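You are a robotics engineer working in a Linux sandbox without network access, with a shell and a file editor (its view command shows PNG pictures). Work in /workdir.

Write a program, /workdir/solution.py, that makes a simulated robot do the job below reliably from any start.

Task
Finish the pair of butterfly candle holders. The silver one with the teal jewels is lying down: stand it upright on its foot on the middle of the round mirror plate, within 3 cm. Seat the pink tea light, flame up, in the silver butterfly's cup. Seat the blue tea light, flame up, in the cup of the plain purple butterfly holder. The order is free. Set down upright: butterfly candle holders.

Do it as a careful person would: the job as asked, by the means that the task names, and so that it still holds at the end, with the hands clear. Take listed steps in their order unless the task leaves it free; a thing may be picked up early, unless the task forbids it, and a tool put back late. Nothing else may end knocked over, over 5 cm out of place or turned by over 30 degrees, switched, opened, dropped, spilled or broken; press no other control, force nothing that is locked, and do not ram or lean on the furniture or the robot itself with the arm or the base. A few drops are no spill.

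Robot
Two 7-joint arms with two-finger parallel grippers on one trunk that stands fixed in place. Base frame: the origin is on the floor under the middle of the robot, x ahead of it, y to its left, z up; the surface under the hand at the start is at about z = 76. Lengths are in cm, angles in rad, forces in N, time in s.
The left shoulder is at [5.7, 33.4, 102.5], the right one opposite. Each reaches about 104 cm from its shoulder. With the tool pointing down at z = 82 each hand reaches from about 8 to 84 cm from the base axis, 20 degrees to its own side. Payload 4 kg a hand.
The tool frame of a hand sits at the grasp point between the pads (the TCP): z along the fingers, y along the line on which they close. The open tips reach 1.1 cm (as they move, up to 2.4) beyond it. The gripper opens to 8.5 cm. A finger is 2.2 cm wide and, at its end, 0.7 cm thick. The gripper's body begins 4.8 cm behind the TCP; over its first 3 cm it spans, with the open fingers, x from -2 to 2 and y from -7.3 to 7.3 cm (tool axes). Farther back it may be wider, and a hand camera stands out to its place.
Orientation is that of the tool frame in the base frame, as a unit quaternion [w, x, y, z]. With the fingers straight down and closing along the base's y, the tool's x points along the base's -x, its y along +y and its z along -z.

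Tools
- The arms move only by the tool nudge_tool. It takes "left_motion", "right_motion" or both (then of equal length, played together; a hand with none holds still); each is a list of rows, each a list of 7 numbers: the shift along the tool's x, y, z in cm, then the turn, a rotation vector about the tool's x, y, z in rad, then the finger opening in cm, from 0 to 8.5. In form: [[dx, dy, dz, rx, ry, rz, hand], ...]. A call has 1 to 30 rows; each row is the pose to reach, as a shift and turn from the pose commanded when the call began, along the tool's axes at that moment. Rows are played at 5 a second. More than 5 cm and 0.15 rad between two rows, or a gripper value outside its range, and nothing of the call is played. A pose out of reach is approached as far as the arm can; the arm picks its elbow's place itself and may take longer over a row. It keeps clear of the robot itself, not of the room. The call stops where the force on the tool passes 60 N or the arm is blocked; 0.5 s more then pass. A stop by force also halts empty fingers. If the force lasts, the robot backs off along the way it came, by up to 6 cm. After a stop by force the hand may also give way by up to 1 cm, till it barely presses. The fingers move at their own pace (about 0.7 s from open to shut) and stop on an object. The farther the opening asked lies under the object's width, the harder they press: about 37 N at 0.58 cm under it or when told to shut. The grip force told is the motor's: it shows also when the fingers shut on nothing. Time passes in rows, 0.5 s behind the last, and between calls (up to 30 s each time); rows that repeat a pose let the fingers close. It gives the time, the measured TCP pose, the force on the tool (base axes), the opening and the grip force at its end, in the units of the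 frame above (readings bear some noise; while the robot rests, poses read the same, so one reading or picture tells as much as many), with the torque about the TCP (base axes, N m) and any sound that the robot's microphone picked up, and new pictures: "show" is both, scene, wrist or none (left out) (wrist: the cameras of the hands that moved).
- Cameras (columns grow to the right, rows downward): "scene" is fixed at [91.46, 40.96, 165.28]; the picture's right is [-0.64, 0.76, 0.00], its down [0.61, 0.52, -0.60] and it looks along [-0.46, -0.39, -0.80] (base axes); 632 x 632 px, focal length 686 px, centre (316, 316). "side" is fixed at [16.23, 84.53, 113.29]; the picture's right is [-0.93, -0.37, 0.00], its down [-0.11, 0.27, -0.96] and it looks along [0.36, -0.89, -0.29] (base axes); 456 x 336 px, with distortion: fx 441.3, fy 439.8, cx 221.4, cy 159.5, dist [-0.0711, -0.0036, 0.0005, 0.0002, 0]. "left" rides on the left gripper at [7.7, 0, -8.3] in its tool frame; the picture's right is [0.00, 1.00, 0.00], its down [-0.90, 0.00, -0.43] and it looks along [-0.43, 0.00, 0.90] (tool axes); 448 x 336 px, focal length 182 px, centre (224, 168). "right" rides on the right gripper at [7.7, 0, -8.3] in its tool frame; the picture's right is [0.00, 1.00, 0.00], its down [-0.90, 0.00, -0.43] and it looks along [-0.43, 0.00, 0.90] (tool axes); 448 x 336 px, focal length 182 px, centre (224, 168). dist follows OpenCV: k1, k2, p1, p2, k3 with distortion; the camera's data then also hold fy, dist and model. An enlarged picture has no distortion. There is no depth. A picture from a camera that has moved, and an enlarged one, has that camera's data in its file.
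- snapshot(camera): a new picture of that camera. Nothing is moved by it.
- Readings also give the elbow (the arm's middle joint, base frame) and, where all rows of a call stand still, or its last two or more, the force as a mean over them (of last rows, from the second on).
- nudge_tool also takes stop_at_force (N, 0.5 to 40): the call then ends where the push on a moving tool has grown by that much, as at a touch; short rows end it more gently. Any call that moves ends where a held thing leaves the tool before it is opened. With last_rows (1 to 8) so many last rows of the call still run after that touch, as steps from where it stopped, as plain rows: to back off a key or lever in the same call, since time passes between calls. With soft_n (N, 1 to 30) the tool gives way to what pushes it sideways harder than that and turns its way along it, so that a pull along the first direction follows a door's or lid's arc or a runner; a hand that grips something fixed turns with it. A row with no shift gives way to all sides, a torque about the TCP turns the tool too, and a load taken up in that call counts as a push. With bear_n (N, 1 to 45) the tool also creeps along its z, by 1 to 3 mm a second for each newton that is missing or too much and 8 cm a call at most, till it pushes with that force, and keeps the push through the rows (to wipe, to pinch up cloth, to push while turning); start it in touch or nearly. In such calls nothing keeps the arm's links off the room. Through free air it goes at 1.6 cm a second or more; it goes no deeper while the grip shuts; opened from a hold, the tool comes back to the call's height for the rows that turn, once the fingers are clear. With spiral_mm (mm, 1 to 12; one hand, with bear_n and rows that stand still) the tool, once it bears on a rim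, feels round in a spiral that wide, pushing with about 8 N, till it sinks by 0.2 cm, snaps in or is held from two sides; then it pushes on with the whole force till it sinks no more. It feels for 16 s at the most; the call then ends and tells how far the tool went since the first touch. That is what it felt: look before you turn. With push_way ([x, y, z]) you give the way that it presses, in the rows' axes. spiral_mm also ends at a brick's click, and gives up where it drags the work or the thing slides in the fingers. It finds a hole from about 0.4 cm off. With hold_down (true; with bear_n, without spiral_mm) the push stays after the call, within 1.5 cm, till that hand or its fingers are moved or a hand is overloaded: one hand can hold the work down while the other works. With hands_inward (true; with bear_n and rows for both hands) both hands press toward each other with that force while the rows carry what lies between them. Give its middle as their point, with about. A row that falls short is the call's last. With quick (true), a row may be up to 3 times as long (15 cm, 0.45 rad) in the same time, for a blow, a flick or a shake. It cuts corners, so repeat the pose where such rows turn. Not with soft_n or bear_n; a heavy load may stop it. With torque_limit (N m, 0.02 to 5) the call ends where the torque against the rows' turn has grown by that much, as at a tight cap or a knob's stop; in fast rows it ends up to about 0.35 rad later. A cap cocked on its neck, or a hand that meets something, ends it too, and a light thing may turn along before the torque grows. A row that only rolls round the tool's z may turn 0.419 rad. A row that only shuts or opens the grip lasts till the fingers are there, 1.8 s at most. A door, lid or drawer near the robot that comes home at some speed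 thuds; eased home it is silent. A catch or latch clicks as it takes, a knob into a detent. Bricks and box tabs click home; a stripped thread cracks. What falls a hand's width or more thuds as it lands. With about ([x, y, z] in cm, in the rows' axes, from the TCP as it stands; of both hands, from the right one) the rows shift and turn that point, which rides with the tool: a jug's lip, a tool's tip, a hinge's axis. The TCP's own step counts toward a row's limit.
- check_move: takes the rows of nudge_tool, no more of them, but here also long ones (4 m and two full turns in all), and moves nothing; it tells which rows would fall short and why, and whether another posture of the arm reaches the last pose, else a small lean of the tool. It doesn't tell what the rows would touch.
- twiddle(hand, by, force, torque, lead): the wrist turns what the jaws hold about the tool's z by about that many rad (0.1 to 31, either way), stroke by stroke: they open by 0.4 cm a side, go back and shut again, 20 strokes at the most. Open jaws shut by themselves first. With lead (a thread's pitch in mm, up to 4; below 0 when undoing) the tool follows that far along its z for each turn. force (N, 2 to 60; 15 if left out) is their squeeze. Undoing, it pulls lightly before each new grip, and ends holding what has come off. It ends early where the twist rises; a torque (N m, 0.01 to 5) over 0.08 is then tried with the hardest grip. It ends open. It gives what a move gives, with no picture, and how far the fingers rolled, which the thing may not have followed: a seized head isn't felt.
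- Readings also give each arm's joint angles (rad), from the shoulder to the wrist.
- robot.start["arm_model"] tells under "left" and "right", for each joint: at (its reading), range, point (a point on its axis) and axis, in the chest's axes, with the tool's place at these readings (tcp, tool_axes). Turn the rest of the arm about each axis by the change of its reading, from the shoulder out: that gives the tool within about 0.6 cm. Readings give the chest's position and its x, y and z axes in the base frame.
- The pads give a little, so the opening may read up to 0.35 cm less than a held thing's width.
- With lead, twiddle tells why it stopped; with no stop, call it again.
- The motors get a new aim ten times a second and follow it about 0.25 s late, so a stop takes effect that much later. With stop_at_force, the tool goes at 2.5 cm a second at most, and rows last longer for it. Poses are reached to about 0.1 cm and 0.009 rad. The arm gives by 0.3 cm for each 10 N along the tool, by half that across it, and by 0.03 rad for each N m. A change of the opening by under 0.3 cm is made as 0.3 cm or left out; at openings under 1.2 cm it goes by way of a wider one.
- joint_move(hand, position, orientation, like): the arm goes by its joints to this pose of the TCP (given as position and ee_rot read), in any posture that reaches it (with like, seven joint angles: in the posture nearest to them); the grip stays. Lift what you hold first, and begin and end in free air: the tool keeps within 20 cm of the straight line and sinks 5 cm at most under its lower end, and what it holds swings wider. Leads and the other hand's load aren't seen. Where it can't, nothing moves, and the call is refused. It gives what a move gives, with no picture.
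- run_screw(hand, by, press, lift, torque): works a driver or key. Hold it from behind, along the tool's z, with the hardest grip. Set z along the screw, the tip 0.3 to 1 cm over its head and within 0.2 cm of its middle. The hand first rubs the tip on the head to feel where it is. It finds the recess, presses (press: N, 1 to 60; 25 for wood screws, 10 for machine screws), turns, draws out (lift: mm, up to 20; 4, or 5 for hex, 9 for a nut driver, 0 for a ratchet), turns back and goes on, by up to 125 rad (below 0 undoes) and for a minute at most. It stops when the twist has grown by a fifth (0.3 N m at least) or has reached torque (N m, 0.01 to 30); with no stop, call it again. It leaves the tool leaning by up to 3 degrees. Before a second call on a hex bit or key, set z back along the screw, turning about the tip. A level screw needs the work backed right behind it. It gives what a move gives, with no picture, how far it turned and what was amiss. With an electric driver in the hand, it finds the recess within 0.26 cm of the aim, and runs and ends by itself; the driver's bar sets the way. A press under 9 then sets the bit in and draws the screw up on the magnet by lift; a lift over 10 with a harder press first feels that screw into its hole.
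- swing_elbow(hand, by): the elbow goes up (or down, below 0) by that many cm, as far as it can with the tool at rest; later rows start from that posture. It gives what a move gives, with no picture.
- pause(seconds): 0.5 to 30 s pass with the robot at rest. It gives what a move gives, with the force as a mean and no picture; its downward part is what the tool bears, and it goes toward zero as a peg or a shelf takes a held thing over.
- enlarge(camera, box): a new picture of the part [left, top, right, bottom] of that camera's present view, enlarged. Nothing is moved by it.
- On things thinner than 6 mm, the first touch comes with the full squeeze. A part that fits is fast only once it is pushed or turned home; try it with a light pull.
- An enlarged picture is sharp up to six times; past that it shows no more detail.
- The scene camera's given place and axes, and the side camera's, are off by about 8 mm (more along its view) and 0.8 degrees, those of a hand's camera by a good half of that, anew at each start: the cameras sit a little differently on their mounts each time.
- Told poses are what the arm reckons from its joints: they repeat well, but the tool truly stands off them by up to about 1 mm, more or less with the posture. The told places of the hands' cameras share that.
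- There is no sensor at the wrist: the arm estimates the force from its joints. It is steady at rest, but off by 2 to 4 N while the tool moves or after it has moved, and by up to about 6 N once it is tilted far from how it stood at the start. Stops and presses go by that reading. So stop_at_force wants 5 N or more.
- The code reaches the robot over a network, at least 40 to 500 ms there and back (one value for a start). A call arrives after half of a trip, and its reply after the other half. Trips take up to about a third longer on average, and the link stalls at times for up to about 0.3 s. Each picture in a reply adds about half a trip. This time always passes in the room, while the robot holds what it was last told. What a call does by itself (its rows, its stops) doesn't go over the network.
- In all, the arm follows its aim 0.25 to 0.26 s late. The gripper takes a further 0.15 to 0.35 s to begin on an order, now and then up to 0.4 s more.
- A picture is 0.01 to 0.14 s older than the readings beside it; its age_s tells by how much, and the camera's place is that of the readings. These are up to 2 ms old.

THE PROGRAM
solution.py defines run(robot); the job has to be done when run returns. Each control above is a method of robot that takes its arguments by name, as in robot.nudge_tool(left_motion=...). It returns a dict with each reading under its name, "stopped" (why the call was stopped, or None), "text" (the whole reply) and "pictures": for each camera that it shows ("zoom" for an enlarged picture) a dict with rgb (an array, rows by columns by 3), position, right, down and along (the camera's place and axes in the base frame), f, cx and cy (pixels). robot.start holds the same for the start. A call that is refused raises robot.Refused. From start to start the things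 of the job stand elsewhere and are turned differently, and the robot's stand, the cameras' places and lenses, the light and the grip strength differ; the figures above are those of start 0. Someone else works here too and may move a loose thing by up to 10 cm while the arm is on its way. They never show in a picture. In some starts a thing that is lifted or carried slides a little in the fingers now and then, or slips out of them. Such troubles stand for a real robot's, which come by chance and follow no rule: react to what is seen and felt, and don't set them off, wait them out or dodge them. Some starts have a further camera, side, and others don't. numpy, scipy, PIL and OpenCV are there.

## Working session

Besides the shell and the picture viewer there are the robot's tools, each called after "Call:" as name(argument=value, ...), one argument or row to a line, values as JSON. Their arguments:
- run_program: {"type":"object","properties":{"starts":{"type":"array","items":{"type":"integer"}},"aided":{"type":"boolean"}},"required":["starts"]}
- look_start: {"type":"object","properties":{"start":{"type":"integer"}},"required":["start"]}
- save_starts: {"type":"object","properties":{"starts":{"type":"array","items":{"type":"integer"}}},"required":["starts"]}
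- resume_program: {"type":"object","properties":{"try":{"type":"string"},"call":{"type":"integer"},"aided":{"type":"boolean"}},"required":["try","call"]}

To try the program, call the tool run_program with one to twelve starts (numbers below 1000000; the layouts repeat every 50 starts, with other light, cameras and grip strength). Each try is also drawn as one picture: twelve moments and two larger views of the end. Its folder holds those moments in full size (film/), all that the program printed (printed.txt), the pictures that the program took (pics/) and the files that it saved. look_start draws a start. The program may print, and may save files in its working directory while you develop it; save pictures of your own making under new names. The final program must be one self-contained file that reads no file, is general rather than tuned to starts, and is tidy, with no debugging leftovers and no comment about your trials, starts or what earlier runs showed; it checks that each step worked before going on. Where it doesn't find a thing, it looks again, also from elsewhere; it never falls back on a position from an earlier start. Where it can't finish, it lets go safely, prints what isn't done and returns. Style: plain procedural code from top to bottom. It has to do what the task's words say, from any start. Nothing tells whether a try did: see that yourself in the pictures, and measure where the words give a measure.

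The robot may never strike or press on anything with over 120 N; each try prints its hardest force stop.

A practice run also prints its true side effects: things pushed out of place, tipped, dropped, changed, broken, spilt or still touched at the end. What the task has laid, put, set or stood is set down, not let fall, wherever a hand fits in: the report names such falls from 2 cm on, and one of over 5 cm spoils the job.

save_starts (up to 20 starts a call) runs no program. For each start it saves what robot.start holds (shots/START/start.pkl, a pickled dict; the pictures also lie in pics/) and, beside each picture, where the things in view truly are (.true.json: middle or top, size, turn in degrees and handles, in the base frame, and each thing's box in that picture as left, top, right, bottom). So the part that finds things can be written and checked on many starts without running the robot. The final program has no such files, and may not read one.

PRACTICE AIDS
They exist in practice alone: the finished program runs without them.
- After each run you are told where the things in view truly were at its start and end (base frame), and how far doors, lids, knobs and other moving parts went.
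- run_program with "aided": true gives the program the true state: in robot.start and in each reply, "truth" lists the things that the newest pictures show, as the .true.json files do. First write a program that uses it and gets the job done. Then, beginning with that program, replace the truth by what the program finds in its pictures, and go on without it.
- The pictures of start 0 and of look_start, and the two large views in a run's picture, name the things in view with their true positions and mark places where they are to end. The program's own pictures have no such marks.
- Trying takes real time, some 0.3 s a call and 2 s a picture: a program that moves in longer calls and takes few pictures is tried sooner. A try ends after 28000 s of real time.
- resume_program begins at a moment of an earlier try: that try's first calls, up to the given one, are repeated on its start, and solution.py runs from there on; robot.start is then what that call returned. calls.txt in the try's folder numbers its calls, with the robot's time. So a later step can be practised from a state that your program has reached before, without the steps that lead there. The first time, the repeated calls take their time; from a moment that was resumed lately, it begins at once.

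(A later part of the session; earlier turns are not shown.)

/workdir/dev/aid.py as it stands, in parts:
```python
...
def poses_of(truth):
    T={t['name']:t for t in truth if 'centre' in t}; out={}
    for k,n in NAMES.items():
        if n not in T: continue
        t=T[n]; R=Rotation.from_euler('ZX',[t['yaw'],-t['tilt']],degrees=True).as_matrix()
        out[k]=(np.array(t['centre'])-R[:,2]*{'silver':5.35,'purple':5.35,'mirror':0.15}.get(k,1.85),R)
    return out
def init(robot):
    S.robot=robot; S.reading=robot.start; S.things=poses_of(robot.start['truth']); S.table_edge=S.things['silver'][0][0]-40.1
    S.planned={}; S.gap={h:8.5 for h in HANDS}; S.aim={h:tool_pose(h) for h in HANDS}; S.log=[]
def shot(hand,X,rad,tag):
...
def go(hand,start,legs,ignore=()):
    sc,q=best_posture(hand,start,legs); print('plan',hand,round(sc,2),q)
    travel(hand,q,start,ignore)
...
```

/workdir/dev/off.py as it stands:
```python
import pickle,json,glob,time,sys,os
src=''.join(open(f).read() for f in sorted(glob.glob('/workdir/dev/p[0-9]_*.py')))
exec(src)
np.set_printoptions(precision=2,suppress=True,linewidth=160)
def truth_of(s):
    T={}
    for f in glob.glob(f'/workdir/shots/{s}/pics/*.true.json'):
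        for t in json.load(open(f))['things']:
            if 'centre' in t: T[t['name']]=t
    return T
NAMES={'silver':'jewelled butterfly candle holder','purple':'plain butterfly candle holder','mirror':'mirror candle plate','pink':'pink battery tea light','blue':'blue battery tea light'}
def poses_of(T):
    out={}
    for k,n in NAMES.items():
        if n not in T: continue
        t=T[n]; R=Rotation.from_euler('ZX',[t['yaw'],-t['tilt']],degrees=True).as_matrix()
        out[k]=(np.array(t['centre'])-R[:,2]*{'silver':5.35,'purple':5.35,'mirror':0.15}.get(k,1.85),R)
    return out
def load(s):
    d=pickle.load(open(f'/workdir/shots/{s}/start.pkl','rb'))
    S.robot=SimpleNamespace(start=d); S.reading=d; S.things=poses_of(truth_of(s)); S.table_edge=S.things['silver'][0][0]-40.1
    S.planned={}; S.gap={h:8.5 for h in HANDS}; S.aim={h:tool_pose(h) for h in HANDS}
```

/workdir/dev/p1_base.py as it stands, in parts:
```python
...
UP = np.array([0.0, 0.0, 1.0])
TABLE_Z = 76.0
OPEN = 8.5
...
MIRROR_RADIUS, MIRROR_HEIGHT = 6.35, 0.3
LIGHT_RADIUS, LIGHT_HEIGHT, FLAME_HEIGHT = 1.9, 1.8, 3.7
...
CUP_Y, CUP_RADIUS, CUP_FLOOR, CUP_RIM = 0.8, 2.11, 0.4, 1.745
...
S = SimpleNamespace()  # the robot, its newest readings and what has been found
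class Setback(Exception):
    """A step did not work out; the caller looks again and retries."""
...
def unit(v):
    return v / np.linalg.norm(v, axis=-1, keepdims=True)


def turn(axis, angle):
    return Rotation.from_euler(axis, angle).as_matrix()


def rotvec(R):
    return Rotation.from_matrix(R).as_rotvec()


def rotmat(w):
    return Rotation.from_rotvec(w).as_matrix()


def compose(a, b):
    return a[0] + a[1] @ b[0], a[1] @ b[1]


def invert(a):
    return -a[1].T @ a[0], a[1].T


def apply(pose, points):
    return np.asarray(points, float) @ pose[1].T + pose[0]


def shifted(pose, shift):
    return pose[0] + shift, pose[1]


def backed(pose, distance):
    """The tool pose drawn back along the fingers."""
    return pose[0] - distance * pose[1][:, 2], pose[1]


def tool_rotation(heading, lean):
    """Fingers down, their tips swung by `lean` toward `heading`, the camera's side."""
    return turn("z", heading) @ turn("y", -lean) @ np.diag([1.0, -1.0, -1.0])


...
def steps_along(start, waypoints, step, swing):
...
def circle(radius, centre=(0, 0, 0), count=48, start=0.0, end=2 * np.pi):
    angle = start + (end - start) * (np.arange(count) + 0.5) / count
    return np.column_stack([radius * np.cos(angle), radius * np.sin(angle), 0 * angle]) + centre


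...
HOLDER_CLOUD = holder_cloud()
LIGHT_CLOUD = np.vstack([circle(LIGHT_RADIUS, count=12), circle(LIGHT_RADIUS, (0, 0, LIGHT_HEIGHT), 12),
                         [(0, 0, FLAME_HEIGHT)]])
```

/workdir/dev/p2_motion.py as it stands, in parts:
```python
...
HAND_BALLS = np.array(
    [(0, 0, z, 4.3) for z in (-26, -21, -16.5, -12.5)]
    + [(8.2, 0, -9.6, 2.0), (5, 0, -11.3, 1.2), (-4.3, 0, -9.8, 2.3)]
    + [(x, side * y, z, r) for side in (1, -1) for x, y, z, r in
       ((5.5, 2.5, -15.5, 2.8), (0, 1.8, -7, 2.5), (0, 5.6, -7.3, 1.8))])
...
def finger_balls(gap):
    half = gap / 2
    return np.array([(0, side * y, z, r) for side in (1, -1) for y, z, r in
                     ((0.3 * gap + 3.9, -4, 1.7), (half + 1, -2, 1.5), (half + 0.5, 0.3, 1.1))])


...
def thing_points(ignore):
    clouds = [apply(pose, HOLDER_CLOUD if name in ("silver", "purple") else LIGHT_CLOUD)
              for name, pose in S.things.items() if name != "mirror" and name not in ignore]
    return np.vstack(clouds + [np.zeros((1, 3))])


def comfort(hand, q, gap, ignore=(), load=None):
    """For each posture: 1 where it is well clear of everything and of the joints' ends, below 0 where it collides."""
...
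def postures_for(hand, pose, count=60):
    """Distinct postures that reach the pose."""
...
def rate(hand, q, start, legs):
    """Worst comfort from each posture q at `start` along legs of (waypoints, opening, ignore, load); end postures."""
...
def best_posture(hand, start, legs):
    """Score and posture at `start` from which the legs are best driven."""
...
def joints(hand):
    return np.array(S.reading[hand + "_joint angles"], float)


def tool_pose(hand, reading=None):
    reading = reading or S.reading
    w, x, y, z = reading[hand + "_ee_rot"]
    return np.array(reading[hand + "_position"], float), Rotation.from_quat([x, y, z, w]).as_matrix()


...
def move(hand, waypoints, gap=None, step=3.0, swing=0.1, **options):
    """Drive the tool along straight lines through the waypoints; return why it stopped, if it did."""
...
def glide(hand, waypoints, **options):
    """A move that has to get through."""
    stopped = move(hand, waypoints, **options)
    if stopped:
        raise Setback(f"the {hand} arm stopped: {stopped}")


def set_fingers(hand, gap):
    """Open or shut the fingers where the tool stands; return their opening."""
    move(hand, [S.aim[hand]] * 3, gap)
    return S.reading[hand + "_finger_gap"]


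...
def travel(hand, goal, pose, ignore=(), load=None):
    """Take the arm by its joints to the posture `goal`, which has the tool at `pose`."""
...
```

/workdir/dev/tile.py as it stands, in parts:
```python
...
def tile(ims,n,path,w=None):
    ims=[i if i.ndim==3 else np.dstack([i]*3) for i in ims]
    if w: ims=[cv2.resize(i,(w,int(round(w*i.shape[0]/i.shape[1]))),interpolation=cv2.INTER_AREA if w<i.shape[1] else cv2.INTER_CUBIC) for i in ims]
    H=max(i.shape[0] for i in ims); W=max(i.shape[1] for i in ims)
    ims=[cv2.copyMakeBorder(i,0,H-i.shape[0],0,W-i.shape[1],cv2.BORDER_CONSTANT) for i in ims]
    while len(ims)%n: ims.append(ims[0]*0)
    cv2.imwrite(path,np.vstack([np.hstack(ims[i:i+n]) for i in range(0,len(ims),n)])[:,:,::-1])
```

Call:
run_program(
  starts=[0],
  aided=true,
)

```text
start 0: the program crashed; ended at 0 s after 0 calls; force stops 0; side effects: none; picture: runs/008_start0/film.png
truly, at the start (base frame, cm): jewelled butterfly candle holder middle [77.9, 10.3, 77.8], turned 154.0 degrees; mirror candle plate top [54.2, -11.4, 76.3], turned 101.0 degrees; pink battery tea light middle [42.7, -3.3, 77.8], turned 115.0 degrees; tea light cup top [80.1, 14.7, 79.0], turned 154.0 degrees; blue battery tea light middle [47.4, 38.6, 77.8], turned -178.0 degrees; plain holder cup top [50.6, -26.5, 76.4], turned 0.0 degrees; plain butterfly candle holder middle [50.5, -27.3, 81.4], turned -8.0 degrees; hot glue stick middle [71.9, -29.0, 87.3], turned 10.0 degrees; mirror candle plate middle [54.2, -11.4, 76.1], turned 101.0 degrees; glue gun switch middle [73.9, -28.6, 89.3], slid to 0.0 (shut 0.0, open 0.7); glue gun trigger middle [75.8, -28.3, 83.8], slid to -0.0 (shut 0.0, open 0.8); cordless glue gun middle [77.6, -28.0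, 82.5], turned 10.0 degrees; hot glue stick middle [71.7, -12.3, 76.5], turned 123.0 degrees; hot glue stick middle [72.7, -11.6, 76.5], turned 128.0 degrees; seven-stone rhinestone strip middle [69.0, 39.1, 76.1], turned -86.0 degrees; tweezers leg middle [72.0, 28.3, 76.4], turned to -0.0 degrees (shut 0.0, open 4.0)
truly, at the end (base frame, cm): jewelled butterfly candle holder middle [77.9, 10.3, 77.8], turned 154.0 degrees; mirror candle plate top [54.2, -11.4, 76.3], turned 101.0 degrees; pink battery tea light middle [42.7, -3.3, 77.8], turned 115.0 degrees; tea light cup top [80.1, 14.7, 79.0], turned 154.0 degrees; blue battery tea light middle [47.4, 38.6, 77.8], turned -178.0 degrees; plain holder cup top [50.6, -26.5, 76.4], turned 0.0 degrees; plain butterfly candle holder middle [50.5, -27.3, 81.4], turned -8.0 degrees; hot glue stick middle [71.9, -29.0, 87.3], turned 10.0 degrees; mirror candle plate middle [54.2, -11.4, 76.1], turned 101.0 degrees; glue gun switch middle [73.9, -28.6, 89.3], slid to 0.0 (shut 0.0, open 0.7); glue gun trigger middle [75.8, -28.3, 83.8], slid to -0.0 (shut 0.0, open 0.8); cordless glue gun middle [77.6, -28.0, 82.5], turned 10.0 degrees; hot glue stick middle [71.7, -12.3, 76.5], turned 123.0 degrees; hot glue stick middle [72.7, -11.6, 76.5], turned 128.0 degrees; seven-stone rhinestone strip middle [69.0, 39.1, 76.1], turned -86.0 degrees; tweezers leg middle [72.0, 28.3, 76.4], turned to -0.0 degrees (shut 0.0, open 4.0)
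truly, parts that move: glue gun switch slides from 0 (shut) to 7 (open) mm: 0 at the start, 0 to 0 on the way, 0 at the end; glue gun trigger slides from 0 (shut) to 8 (open) mm: -0 at the start, -0 to -0 on the way, -0 at the end; tweezers leg turns from 0 (shut) to 4 (open) degrees: -0 at the start, -0 to -0 on the way, -0 at the end
plan left 0.96 [-1.9   0.89 -1.98  1.75  0.81  1.76  3.05]
Traceback (most recent call last):
  File "solution.py", line 399, in run
    go('left',(np.array([25,60,105.]),tool_rotation(np.pi,0)),[])
    ~~^^^^^^^^^^^^^^^^^^^^^^^^^^^^^^^^^^^^^^^^^^^^^^^^^^^^^^^^^^^
  File "solution.py", line 395, in go
    travel(hand,q,start,ignore)
    ~~~~~~^^^^^^^^^^^^^^^^^^^^^
  File "solution.py", line 347, in travel
    route = joint_route(hand, goal, ignore, load)
  File "solution.py", line 341, in joint_route
    raise Setback(f"no clear way for the {hand} arm")
<run_path>.Setback: no clear way for the left arm
```

```bash
cd /workdir; sed -i 's|sc,q=best_posture(hand,start,legs); print|sc,q=best_posture(hand,start,legs or [([start],8.5,(),None)]); print|' dev/aid.py; cat dev/p1_base.py dev/p2_motion.py dev/aid.py dev/exp.py > solution.py
```

```text
(no output)
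```

Call:
run_program(
  starts=[0],
  aided=true,
)

```text
start 0: the program ran to its end; ended at 118 s after 87 calls; force stops 0; side effects: none; picture: runs/009_start0/film.png
truly, at the start (base frame, cm): jewelled butterfly candle holder middle [77.9, 10.3, 77.8], turned 154.0 degrees; mirror candle plate top [54.2, -11.4, 76.3], turned 101.0 degrees; pink battery tea light middle [42.7, -3.3, 77.8], turned 115.0 degrees; tea light cup top [80.1, 14.7, 79.0], turned 154.0 degrees; blue battery tea light middle [47.4, 38.6, 77.8], turned -178.0 degrees; plain holder cup top [50.6, -26.5, 76.4], turned 0.0 degrees; plain butterfly candle holder middle [50.5, -27.3, 81.4], turned -8.0 degrees; hot glue stick middle [71.9, -29.0, 87.3], turned 10.0 degrees; mirror candle plate middle [54.2, -11.4, 76.1], turned 101.0 degrees; glue gun switch middle [73.9, -28.6, 89.3], slid to 0.0 (shut 0.0, open 0.7); glue gun trigger middle [75.8, -28.3, 83.8], slid to -0.0 (shut 0.0, open 0.8); cordless glue gun middle [77.6, -28.0, 82.5], turned 10.0 degrees; hot glue stick middle [71.7, -12.3, 76.5], turned 123.0 degrees; hot glue stick middle [72.7, -11.6, 76.5], turned 128.0 degrees; seven-stone rhinestone strip middle [69.0, 39.1, 76.1], turned -86.0 degrees; tweezers leg middle [72.0, 28.3, 76.4], turned to -0.0 degrees (shut 0.0, open 4.0)
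truly, at the end (base frame, cm): jewelled butterfly candle holder middle [77.9, 10.3, 77.8], turned 154.0 degrees; mirror candle plate top [54.2, -11.4, 76.3], turned 101.0 degrees; pink battery tea light middle [50.6, -26.6, 78.2], turned 116.0 degrees; tea light cup top [80.1, 14.7, 79.0], turned 154.0 degrees; blue battery tea light middle [47.4, 38.6, 77.8], turned -178.0 degrees; plain holder cup top [50.6, -26.5, 76.4], turned 0.0 degrees; plain butterfly candle holder middle [50.5, -27.3, 81.4], turned -8.0 degrees; mirror candle plate middle [54.2, -11.4, 76.1], turned 101.0 degrees; hot glue stick middle [71.9, -29.0, 87.3], turned 10.0 degrees; glue gun switch middle [73.9, -28.6, 89.3], slid to 0.0 (shut 0.0, open 0.7); cordless glue gun middle [77.6, -28.0, 82.5], turned 10.0 degrees; glue gun trigger middle [75.8, -28.3, 83.8], slid to -0.0 (shut 0.0, open 0.8); hot glue stick middle [71.7, -12.3, 76.5], turned 123.0 degrees; silicone glue mat middle [76.7, -24.4, 76.1], turned -88.0 degrees; hot glue stick middle [72.7, -11.6, 76.5], turned 128.0 degrees; hot glue stick middle [68.7, -48.0, 76.5], turned -90.0 degrees
truly, parts that move: glue gun switch slides from 0 (shut) to 7 (open) mm: 0 at the start, 0 to 0 on the way, 0 at the end; glue gun trigger slides from 0 (shut) to 8 (open) mm: -0 at the start, -0 to -0 on the way, -0 at the end; tweezers leg turns from 0 (shut) to 4 (open) degrees: -0 at the start, -0 to -0 on the way, -0 at the end
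plan left 0.9 [ 0.27  0.51  1.83  1.81  2.65 -1.49  1.64]
   travel left 7 [-0.01  0.   -0.01 -0.   -0.   -0.    0.01] 3.2
   travel left 12 [-0.03 -0.   -0.04  0.   -0.1   0.02  0.1 ] 5.8
   travel left 19 [-0.02 -0.02 -0.05 -0.    0.03  0.03 -0.03] 9.0
   travel left 24 [ 0.02 -0.04 -0.03  0.    0.03  0.03 -0.04] 11.4
plan right 0.95 [ 0.49  0.74 -0.49  1.48  0.46  1.22  0.33]
   travel right 22 [ 0.01 -0.    0.02 -0.   -0.01 -0.    0.01] 17.9
   travel right 24 [-0.    0.   -0.01  0.    0.   -0.   -0.  ] 19.2
None
grip [42.76, -2.86, 79.11] err [-0.   -0.01  0.01] F [1.2, 0.9, 0.9] 3.67 36.5 23.7
(0, 0) [-0.04 -0.    0.56] [1.1, 1.1, 2.0] True
(0.1, 0) [0.15 0.02 1.28] [1.1, 1.5, 1.6] True
(0.2, 0) [ 0.19 -0.03  1.28] [-0.1, 1.6, 0.7] True
(0.3, 0) [ 0.31 -0.    1.26] [0.7, 1.2, 2.3] True
(-0.1, 0) [-0.08  0.    0.58] [0.7, 2.8, 1.1] True
(-0.2, 0) [-0.2   0.03  0.98] [2.0, 2.3, 1.4] True
(-0.3, 0) [-0.26  0.02  1.25] [1.0, 1.3, -0.1] True
(0, 0.1) [-0.09  0.04  0.57] [1.2, 3.0, 1.8] True
(0, 0.2) [0.02 0.25 1.27] [0.3, 1.6, 1.1] True
(0, 0.3) [-0.03  0.32  1.29] [0.3, 1.7, 1.2] True
(0, -0.1) [ 0.06 -0.05  1.27] [0.5, 2.0, 1.1] True
(0, -0.2) [ 0.01 -0.24  1.28] [0.4, 2.5, 1.9] True
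(0, -0.3) [-0.04 -0.23  1.28] [0.3, 0.5, 2.0] True
[ 50.5  -27.3   76.05] (array([ 50.6 , -26.9 ,  78.35]), array([[-0.44, -0.9 ,  0.  ],
       [ 0.9 , -0.44,  0.  ],
       [ 0.  ,  0.  ,  1.  ]]))
down [42.79, -2.9, 79.12] err [0. 0. 0.] F [0.0, 1.4, 0.6] 3.67 36.7 85.0
plan right 0.94 [ 0.81  0.68  0.08  1.49  0.09  1.14 -2.51]
   travel right 16 [ 0.01 -0.    0.02  0.   -0.02 -0.    0.02] 94.7
   travel right 24 [ 0.02 -0.    0.03  0.   -0.02 -0.    0.01] 98.2
None
grip [42.83, -2.83, 79.11] err [-0.03  0.02  0.01] F [-0.1, 1.6, 2.3] 3.67 36.8 102.9
(0, 0) [0.01 0.05 0.92] [0.7, 2.8, -0.1] True
[ 50.5  -27.3   76.05] (array([ 50.6 , -26.6 ,  78.45]), array([[-0.44, -0.9 ,  0.  ],
       [ 0.9 , -0.44,  0.  ],
       [ 0.  ,  0.  ,  1.  ]]))
(array([ 50.6 , -26.6 ,  76.35]), array([[-0.44, -0.9 ,  0.  ],
       [ 0.9 , -0.44,  0.  ],
       [ 0.  ,  0.  ,  1.  ]]))
```

```bash
cd /workdir/dev; python3 - <<'E'
import pickle,tile,cv2
L=pickle.load(open('../runs/009_start0/log.pkl','rb'))
ims=[]
for e in L:
    if e['tag']=='full': continue
    im=e['pic']['rgb'].copy(); cv2.putText(im,e['tag']+' %d'%e['pic']['f'],(3,14),0,0.5,(255,0,0),1); ims.append(im)
tile.tile(ims[:1]+ims[2:7]+ims[8:],4,'a.png')
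E
```

```text
(no output)
```

View /workdir/dev/a.png

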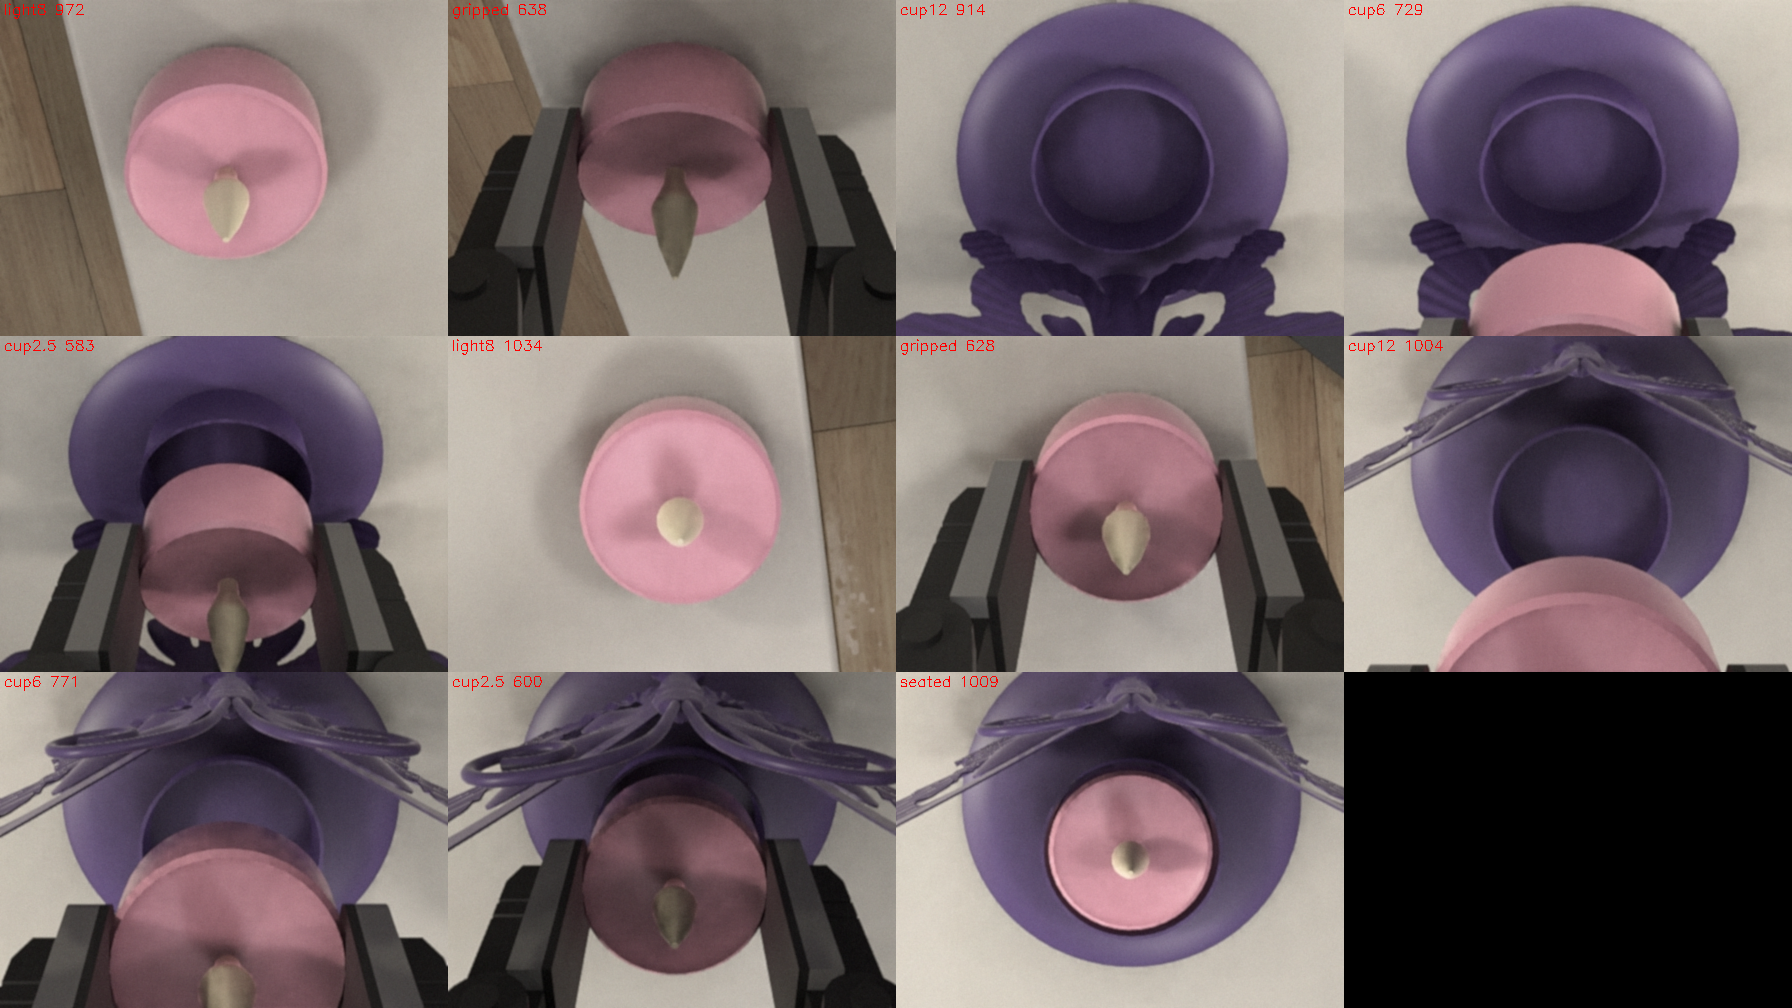

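```bash
cd /workdir; cat > dev/p3_plan.py <<'E'

# ---------------------------------------------------------------- planning a transfer

EASY, TIGHT = 0.55, 0.2  # scores of a plan that is taken at once, and of the worst that is taken at all
LIGHT_LEAN = 0.21        # the hand leans this far off the wings while it seats a light
LIGHT_OPENING = 6.0
LOOK_HEIGHT = 5.5        # a light this far over its seat leaves the cup in view


def holder_grip(dip):
    """The tool in a holder's frame: from behind, across the hind wings, pointing down by `dip`."""
    return backed((np.array([0, -1.43, 3.1]), tool_rotation(np.pi / 2, np.pi / 2 - dip)), 0.3)


def light_grip(heading, lean):
    """The tool in a light's frame: the finger tips round the upper part of its body."""
    return backed((np.array([0, 0, 0.9]), tool_rotation(heading, lean)), 2.2)


def heading_of(v):
    return np.arctan2(v[1], v[0])


def cloud_of(name):
    return HOLDER_CLOUD if name in ("silver", "purple") else LIGHT_CLOUD


def pick_hover(job):
    pick = compose(S.things[job.name], job.grip)
    return backed(pick, 9.0) if job.name == "silver" else shifted(pick, 8.0 * UP)


def pick_legs(job):
    pick = compose(S.things[job.name], job.grip)
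    gap = OPEN if job.name == "silver" else LIGHT_OPENING
    return [([pick, shifted(pick, 3.0 * UP)], gap, [job.name], None)]


def put_pose(job):
    return compose(job.goal, invert(job.held))


def put_hover(job):
    return shifted(put_pose(job), (LOOK_HEIGHT if job.into else 3.0) * UP)


def way_out(name, put):
    """Waypoints that take the open hand clear of what it has set down."""
    if name == "silver":
        return [backed(put, 5.0), shifted(backed(put, 6.0), 7.0 * UP)]
    return [shifted(put, 11.0 * UP)]


def put_legs(job):
    gap = OPEN if job.name == "silver" else LIGHT_OPENING - 1
    return [([put_pose(job)] + way_out(job.name, put_pose(job)), gap, [job.name, job.into], None)]


def sweep(start, end, corners, height, long_way):
    """Waypoints at one height past the corners, the hand turning evenly with its closing line kept level."""
    line = np.array([start[0], *corners, end[0]])
    line[:, 2] = height
    way = np.r_[0, np.cumsum(np.linalg.norm(np.diff(line, axis=0), axis=1) + 0.01)]
    spin = (heading_of(end[1][:, 1]) - heading_of(start[1][:, 1]) + np.pi) % (2 * np.pi) - np.pi
    pitch = rotvec(start[1].T @ turn("z", -spin) @ end[1])
    spin -= long_way * 2 * np.pi * np.sign(spin)
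    shares = np.unique(np.round(np.r_[way / way[-1], np.linspace(0, 1, 7)], 3))
    return [(np.array([np.interp(s * way[-1], way, c) for c in line.T]),
             turn("z", s * spin) @ start[1] @ rotmat(s * pitch)) for s in shares]


def carry_routes(job, start):
    """Ways from `start` to the hover over the goal, as (cost, legs): low and short ones first."""
    load, hover = apply(job.held, cloud_of(job.name)[::2]), put_hover(job)
    gap = 7.4 if job.name == "silver" else 2 * LIGHT_RADIUS
    level = put_pose(job)[0][2] - job.goal[0][2] + TABLE_Z
    ends = [(2.2, shifted(hover, 7.0 * UP))] if job.into else [(0.0, hover)]
    if job.into:
        ends.insert(0, (0.0, shifted(hover, 7.0 * S.things[job.into][1][:, 1])))
    routes = []
    for end_cost, end in ends:
        aside = unit(np.cross(end[0] - start[0], UP) + 1e-6)
        for rise in (5.3, 8.5, 16.0) if job.name == "silver" else (2.0, 5.5, 13.0):
            for bend in (0, 9, -9, 18, -18):
                for long_way in (0, 1):
                    corners = [(start[0] + end[0]) / 2 + bend * aside] if bend else []
                    way = sweep(start, end, corners, level + rise, long_way) + [end]
                    routes.append((end_cost + 0.4 * rise + 0.06 * abs(bend) + 1.5 * long_way,
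                                   [(way, gap, [job.name], load), ([hover], gap, [job.name, job.into], load)]))
    return sorted(routes, key=lambda route: route[0])


def hand_clearance(start, legs):
    """A quick test, without the arm: the least gap between the hand with its load and the loose things."""
    waypoints, gap, ignore, load = legs[0]
    balls = np.vstack([HAND_BALLS, finger_balls(gap), np.column_stack([load, np.full(len(load), 0.2)])])
    centres = np.array([apply(pose, balls[:, :3]) for pose in steps_along(start, waypoints, 3.0, 0.15)])
    return (cKDTree(thing_points(ignore)).query(centres, distance_upper_bound=9)[0] - balls[:, 3]).min()


def best_route(job, q, start, tries):
    """Score, posture and legs of the best way from any of the postures q at `start` to the end of the job."""
    best = (-9, None, None)
    for _, legs in carry_routes(job, start):
        if hand_clearance(start, legs) < 1.5:
            continue
        score = rate(job.hand, q, start, legs + put_legs(job))[0]
        if score.max() > best[0] + 0.05:
            best = (score.max(), score, legs)
        tries -= 1
        if tries == 0 or best[0] > min(EASY, job.score - 0.1):
            break
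    return best


def with_other_parked(hand):
    other = HANDS[hand == "left"]
    S.planned = {other: S.parking[other][1]}


def choose(jobs):
    """The best of the jobs, with the posture to begin it in; None if none can be done."""
    known = {}

    def rated(hand, start, legs):
        key = (hand, np.round(start[0], 2).tobytes(), np.round(start[1], 2).tobytes())
        if key not in known:
            with_other_parked(hand)
            q = postures_for(hand, start)
            known[key] = (q, *rate(hand, q, start, legs))
        return known[key]

    for job in jobs:
        job.held = invert(job.grip)
        job.score = rated(job.hand, pick_hover(job), pick_legs(job))[1].max(initial=-9)
        if job.score > TIGHT:
            job.score = min(job.score, rated(job.hand, put_hover(job), put_legs(job))[1].max(initial=-9))
    jobs = sorted((job for job in jobs if job.score > TIGHT), key=lambda job: job.cost - min(job.score, 0.8))
    best, best_liking = None, -np.inf
    for job in jobs[:8]:
        if min(job.score, 0.8) - job.cost < best_liking:
            break
        with_other_parked(job.hand)
        q, pick_score, lifted = rated(job.hand, pick_hover(job), pick_legs(job))
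        good = pick_score > max(TIGHT, min(job.score, EASY) - 0.1)
        score, scores, _ = best_route(job, lifted[good], pick_legs(job)[0][0][-1], 6)
        scores = np.minimum(scores, pick_score[good]) if score > TIGHT else pick_score[good] - 1
        liking = min(max(scores.max(), job.score - 0.45), 0.8) - job.cost
        if liking > best_liking:
            best, best_liking = job, liking
            job.posture = q[good][np.argmax(scores - 0.02 * np.linalg.norm(q[good] - joints(job.hand), axis=1))]
            job.chain = score  # DEBUG
    S.planned = {}
    return best


def seat_pose(holder, heading=0.0):
    """Where a light sits in the holder, turned so that a grip from `heading` comes from the cup's open side."""
    return compose(holder, (np.array([0, CUP_Y, CUP_FLOOR]), turn("z", np.pi / 2 - heading)))


def seating_score(hand, holder):
    """How well the hand could seat a light in a holder standing at this pose."""
    job = SimpleNamespace(name="pink", into="silver", goal=seat_pose(holder), held=invert(light_grip(0, -LIGHT_LEAN)))
    with_other_parked(hand)
    q = postures_for(hand, put_hover(job), 30)
    return rate(hand, q, put_hover(job), put_legs(job))[0].max(initial=-9)


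def plan_standing():
    """A job that takes the silver holder to the middle of the mirror, facing so that its cup can be served."""
    jobs = []
    for yaw in np.radians(np.arange(0, 360, 15)):
        goal = (S.things["mirror"][0] + MIRROR_HEIGHT * UP, turn("z", yaw))
        serving = max(seating_score(hand, goal) for hand in HANDS)
        jobs += [SimpleNamespace(name="silver", into=None, hand=hand, grip=holder_grip(np.radians(dip)), goal=goal,
                                 cost=cost + 1.5 * (0.8 - np.clip(serving, 0, 0.8)))
                 for hand in HANDS for dip, cost in ((26, 0.0), (32, 0.3))]
    return choose(jobs)


def plan_seating(light, holder):
    """A job that takes the light straight to the holder's cup."""
    return choose([SimpleNamespace(name=light, into=holder, hand=hand, grip=light_grip(heading, -lean),
                                   goal=seat_pose(S.things[holder], heading), cost=cost)
                   for hand in HANDS for heading in np.radians(np.arange(0, 360, 30))
                   for lean, cost in ((LIGHT_LEAN, 0.0), (0.15, 0.3))])


def free_spots(name, count):
    """Places on the free strip of the table that both arms reach, those farthest from other things first."""
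    spots = np.array([(S.table_edge + x, y, TABLE_Z) for x in (9, 13, 17, 21) for y in range(-15, 16, 3)], float)
    mirror = apply(S.things["mirror"], circle(MIRROR_RADIUS, count=16))
    room = cKDTree(np.vstack([thing_points([name]), mirror])).query(spots * (1, 1, 1))[0]
    liking = np.minimum(room, 10) - 0.15 * np.abs(spots[:, 1]) - 0.15 * np.maximum(spots[:, 0] - 55, 0)
    order = [i for i in np.argsort(-liking) if room[i] > 4]
    return spots[order[:count]]


def plan_passing(light):
    """A job that sets the light down where the other arm can take it."""
    hand = HANDS[int(S.things[light][0][1] < 0)]
    return choose([SimpleNamespace(name=light, into=None, hand=hand, grip=light_grip(heading, lean),
                                   goal=(spot, turn("z", spin) @ S.things[light][1]), cost=0.03 * rank + 0.05 * abs(spin) + 0.3 * abs(lean))
                   for rank, spot in enumerate(free_spots(light, 4)) for heading in np.radians(np.arange(0, 360, 60))
                   for lean in (0.0, -0.4) for spin in (0.0, 1.0, -1.0)])

E
cat > dev/exp.py <<'E'
def rest(hand,where):
    pose,q=where[hand]
    if np.abs(joints(hand)-q).max()>0.3: travel(hand,q,pose)
def setup_poses():
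    S.parking={};S.lookout={}
    for hand,side in zip(HANDS,(1,-1)):
        for d,pose in ((S.lookout,(np.array([50,side*27,116.]),tool_rotation(np.pi+side*-0.0,-0.3))),(S.parking,(np.array([30,side*58,108.]),tool_rotation(np.pi+0.8,0)))):
            S.planned={HANDS[hand=='left']:np.array([0,0,0,0.1,0,0,0.])}
            q=postures_for(hand,pose,120); sc=comfort(hand,q,8.5)-0.2*np.linalg.norm(q-joints(hand),axis=1); d[hand]=(pose,q[sc.argmax()])
    S.planned={}
def fix(name):
    old=S.things[name][0].copy(); S.things.update(poses_of(S.robot.snapshot(camera='scene')['truth'])) if False else None
def upd(hand,tag,X=None,rad=0):
    old=dict(S.things); shot(hand,X,rad,tag)
    for k in S.things:
        if k in old and k!=S.holding and np.linalg.norm(old[k][0]-S.things[k][0])>0.6: print('  MOVED',k,old[k][0],S.things[k][0],'at',tag,S.reading['time_s'])
def survey():
    for h in HANDS: rest(h,S.lookout)
    for h in HANDS: upd(h,'survey')
    r=S.robot.snapshot(camera='scene'); S.log.append(dict(tag='scene',pic=r['pictures']['scene'],truth=dict(S.things)))
def held_report(job,tag):
    h=job.hand; act=compose(invert(tool_pose(h)),S.things[job.name]); d=act[0]-job.held[0]; w=np.degrees(rotvec(act[1]@job.held[1].T))
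    if np.abs(d).max()>0.2 or np.abs(w[:2]).max()>2: print('  SLID',job.name,tag,d,w,S.reading[h+'_finger_gap'],S.reading['time_s'])
    return act
def transfer(job):
    h=job.hand; name=job.name; silver=name=='silver'
    print('job',name,h,job.into,round(job.score,2),round(job.chain,2),'goal yaw',round(np.degrees(heading_of(job.goal[1][:,1]))),S.reading['time_s'])
    rest(HANDS[h=='left'],S.parking)
    set_fingers(h,OPEN if silver else LIGHT_OPENING)
    travel(h,job.posture,pick_hover(job)); p0=S.things[name][0]
    mid=lambda:apply(S.things[name],[0,-1.5,5] if silver else [0,0,1.5])
    upd(h,'hover_'+name)
    if np.linalg.norm(S.things[name][0]-p0)>1: raise Setback('moved')
    upd(h,'hoverzoom_'+name,mid(),6.5 if silver else 3)
    pick=compose(S.things[name],job.grip)
    glide(h,[backed(pick,4) if silver else shifted(pick,3.5*UP)]); upd(h,'near_'+name,mid(),6.5 if silver else 3)
    if np.linalg.norm(S.things[name][0]-p0)>1: raise Setback('moved')
    glide(h,[pick],step=0.5,stop_at_force=6); g=set_fingers(h,0); print('  grip',g,S.reading[h+'_grip_force'],S.reading['time_s']); S.holding=name
    if g<3: raise Setback('missed')
    upd(h,'gripped_'+name,None if silver else mid(),3)
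    glide(h,[shifted(pick,(3 if silver else 2)*UP)])
    sc,_,legs=best_route(job,joints(h)[None],S.aim[h],30)
    if sc>TIGHT:
        for leg in legs: glide(h,leg[0])
    else:
        print('  by joints'); hv=shifted(put_hover(job),7*UP); glide(h,[shifted(S.aim[h],6*UP)])
        sc,q=best_posture(h,hv,put_legs(job)); travel(h,q,hv,[name],apply(job.held,cloud_of(name)[::2])); glide(h,[put_hover(job)])
    g0=S.things[job.into or 'mirror'][0]
    upd(h,'over_'+name); held_report(job,'over')
    if np.linalg.norm(S.things[job.into or 'mirror'][0]-g0)>1: print('  target moved'); job.goal=shifted(job.goal,S.things[job.into or 'mirror'][0]-g0); glide(h,[shifted(S.aim[h],8*UP),shifted(put_hover(job),8*UP),put_hover(job)])
    put=put_pose(job)
    if job.into:
        upd(h,'cup_'+job.into,apply(S.things[job.into],[0,0.5,1]),4.6); upd(h,'held_'+name,apply(tool_pose(h),job.held[0])+1.5*UP,3)
        glide(h,[shifted(put,2.0*UP)]); upd(h,'close_'+job.into,apply(S.things[job.into],[0,0.8,2.3]),4.3)
        for d in [(0,0),(.1,0),(-.1,0),(0,.1),(0,-.1),(.1,.1),(-.1,-.1),(-.1,.1),(.1,-.1)]:
            o=np.array([*d,0]); glide(h,[shifted(put,1.7*UP+o)]); move(h,[shifted(put,0.75*UP+o)],step=0.15,stop_at_force=5)
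            z=tool_pose(h)[0][2]-put[0][2]; print('  try',d,round(z,2),end=';')
            if z<1.05: break
            glide(h,[shifted(put,1.7*UP+o)])
        print()
    else:
        glide(h,[shifted(put,1*UP)]); move(h,[shifted(put,-0.6*UP)],step=0.2,stop_at_force=5); print('  down',round(tool_pose(h)[0][2]-put[0][2],2))
    set_fingers(h,OPEN if silver else 5); S.holding=None
    glide(h,way_out(name,S.aim[h]),step=2); S.things[name]=job.goal; upd(h,'after_'+name)
    if job.into: upd(h,'seated_'+job.into,apply(S.things[job.into],[0,0.5,1]),4.6)
def done(name,holder):
    g=apply(S.things[holder],[0,0,0.3] if holder=='mirror' else [0,CUP_Y,CUP_FLOOR])
    return np.linalg.norm(S.things[name][0]-g)<(1.5 if holder=='mirror' else 0.3) and S.things[name][1][2,2]>0.99
def run(robot):
    init(robot); S.holding=None; setup_poses()
    for h in HANDS: shot(h,None,0,'startfingers')
    for attempt in range(8):
        try:
            survey()
            if not done('blue','purple'): job=plan_seating('blue','purple') or plan_passing('blue')
            elif not done('silver','mirror'): job=plan_standing()
            elif not done('pink','silver'): job=plan_seating('pink','silver') or plan_passing('pink')
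            else: print('DONE',S.reading['time_s']); return
            if job is None: print('NO PLAN'); return
            if job.name!='silver' and S.things[job.name][1][2,2]<0.9: print('TIPPED'); return
            transfer(job)
        except Setback as e:
            print('SETBACK',e,S.reading['time_s'],S.reading[job.hand+'_position']); S.holding=None
            set_fingers(job.hand,OPEN); move(job.hand,[backed(S.aim[job.hand],4),shifted(backed(S.aim[job.hand],4),6*UP)]); upd(job.hand,'setback'); print('   ',job.name,S.things[job.name][0],S.things[job.name][1][:,2])
E
sed -i '/# DEBUG/d' dev/p2_motion.py; cat dev/p1_base.py dev/p2_motion.py dev/p3_plan.py dev/aid.py dev/exp.py > solution.py
cat > dev/k3.py <<'E'
exec(open('off.py').read())
e=open('exp.py').read(); exec(e[e.index('def setup_poses'):e.index('def fix')])
for s in map(int,sys.argv[1:]):
    load(s)
    if len(S.things)<5: continue
    setup_poses(); out=[]
    def rep(j,t): out.append('%s %s s%.2f c%.2f y%d %.0fs'%(j.name,j.hand[0],j.score,j.chain,np.degrees(heading_of(j.goal[1][:,1])),time.time()-t) if j else 'none %.0fs'%(time.time()-t))
    for step in (('blue','purple'),None,('pink','silver')):
        t=time.time(); j=plan_seating(*step) if step else plan_standing(); rep(j,t)
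        if j is None and step:
            t=time.time(); j=plan_passing(step[0]); rep(j,t)
            if j: S.things[j.name]=j.goal; t=time.time(); j=plan_seating(*step); rep(j,t)
        if j is None: out.append('FAIL'); break
        S.things[j.name]=j.goal
    print(s,' | '.join(out),flush=True)
print(S.parking,S.lookout)
E
cd dev; export OMP_NUM_THREADS=1; python3 k3.py 0 2 11 13 38
```

```text
0 blue l s1.00 c0.97 y172 2s | silver r s0.81 c0.81 y-75 4s | pink r s1.00 c1.00 y14 3s
2 blue r s1.00 c0.84 y172 3s | silver r s0.81 c0.81 y-75 4s | pink l s1.00 c-9.00 y14 7s
11 blue r s1.00 c-9.00 y1 6s | silver r s0.81 c-9.00 y59 11s | pink l s1.00 c0.91 y149 2s
13 none 1s | blue l s1.00 c1.00 y94 6s | none 2s | FAIL
38 blue l s1.00 c0.99 y-63 2s | silver r s0.81 c0.81 y120 6s | pink l s1.00 c0.83 y-150 2s
{'left': ((array([ 30.,  58., 108.]), array([[-0.7 , -0.72,  0.  ],
       [-0.72,  0.7 ,  0.  ],
       [ 0.  ,  0.  , -1.  ]])), array([ 0.4 ,  0.38,  1.68,  1.69, -0.38,  1.5 , -2.63])), 'right': ((array([ 30., -58., 108.]), array([[-0.7 , -0.72,  0.  ],
       [-0.72,  0.7 ,  0.  ],
       [ 0.  ,  0.  , -1.  ]])), array([ 0.4 ,  0.33,  1.62,  1.69, -0.33,  1.48, -1.09]))} {'left': ((array([ 50.,  27., 116.]), array([[-0.96,  0.  ,  0.3 ],
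       [ 0.  ,  1.  , -0.  ],
       [-0.3 ,  0.  , -0.96]])), array([ 1.27,  0.52,  1.86,  1.47, -0.65,  1.54, -2.66])), 'right': ((array([ 50., -27., 116.]), array([[-0.96,  0.  ,  0.3 ],
       [ 0.  ,  1.  , -0.  ],
       [-0.3 ,  0.  , -0.96]])), array([-0.79,  0.28, -1.29,  1.41,  0.41,  1.38,  2.67]))}
```

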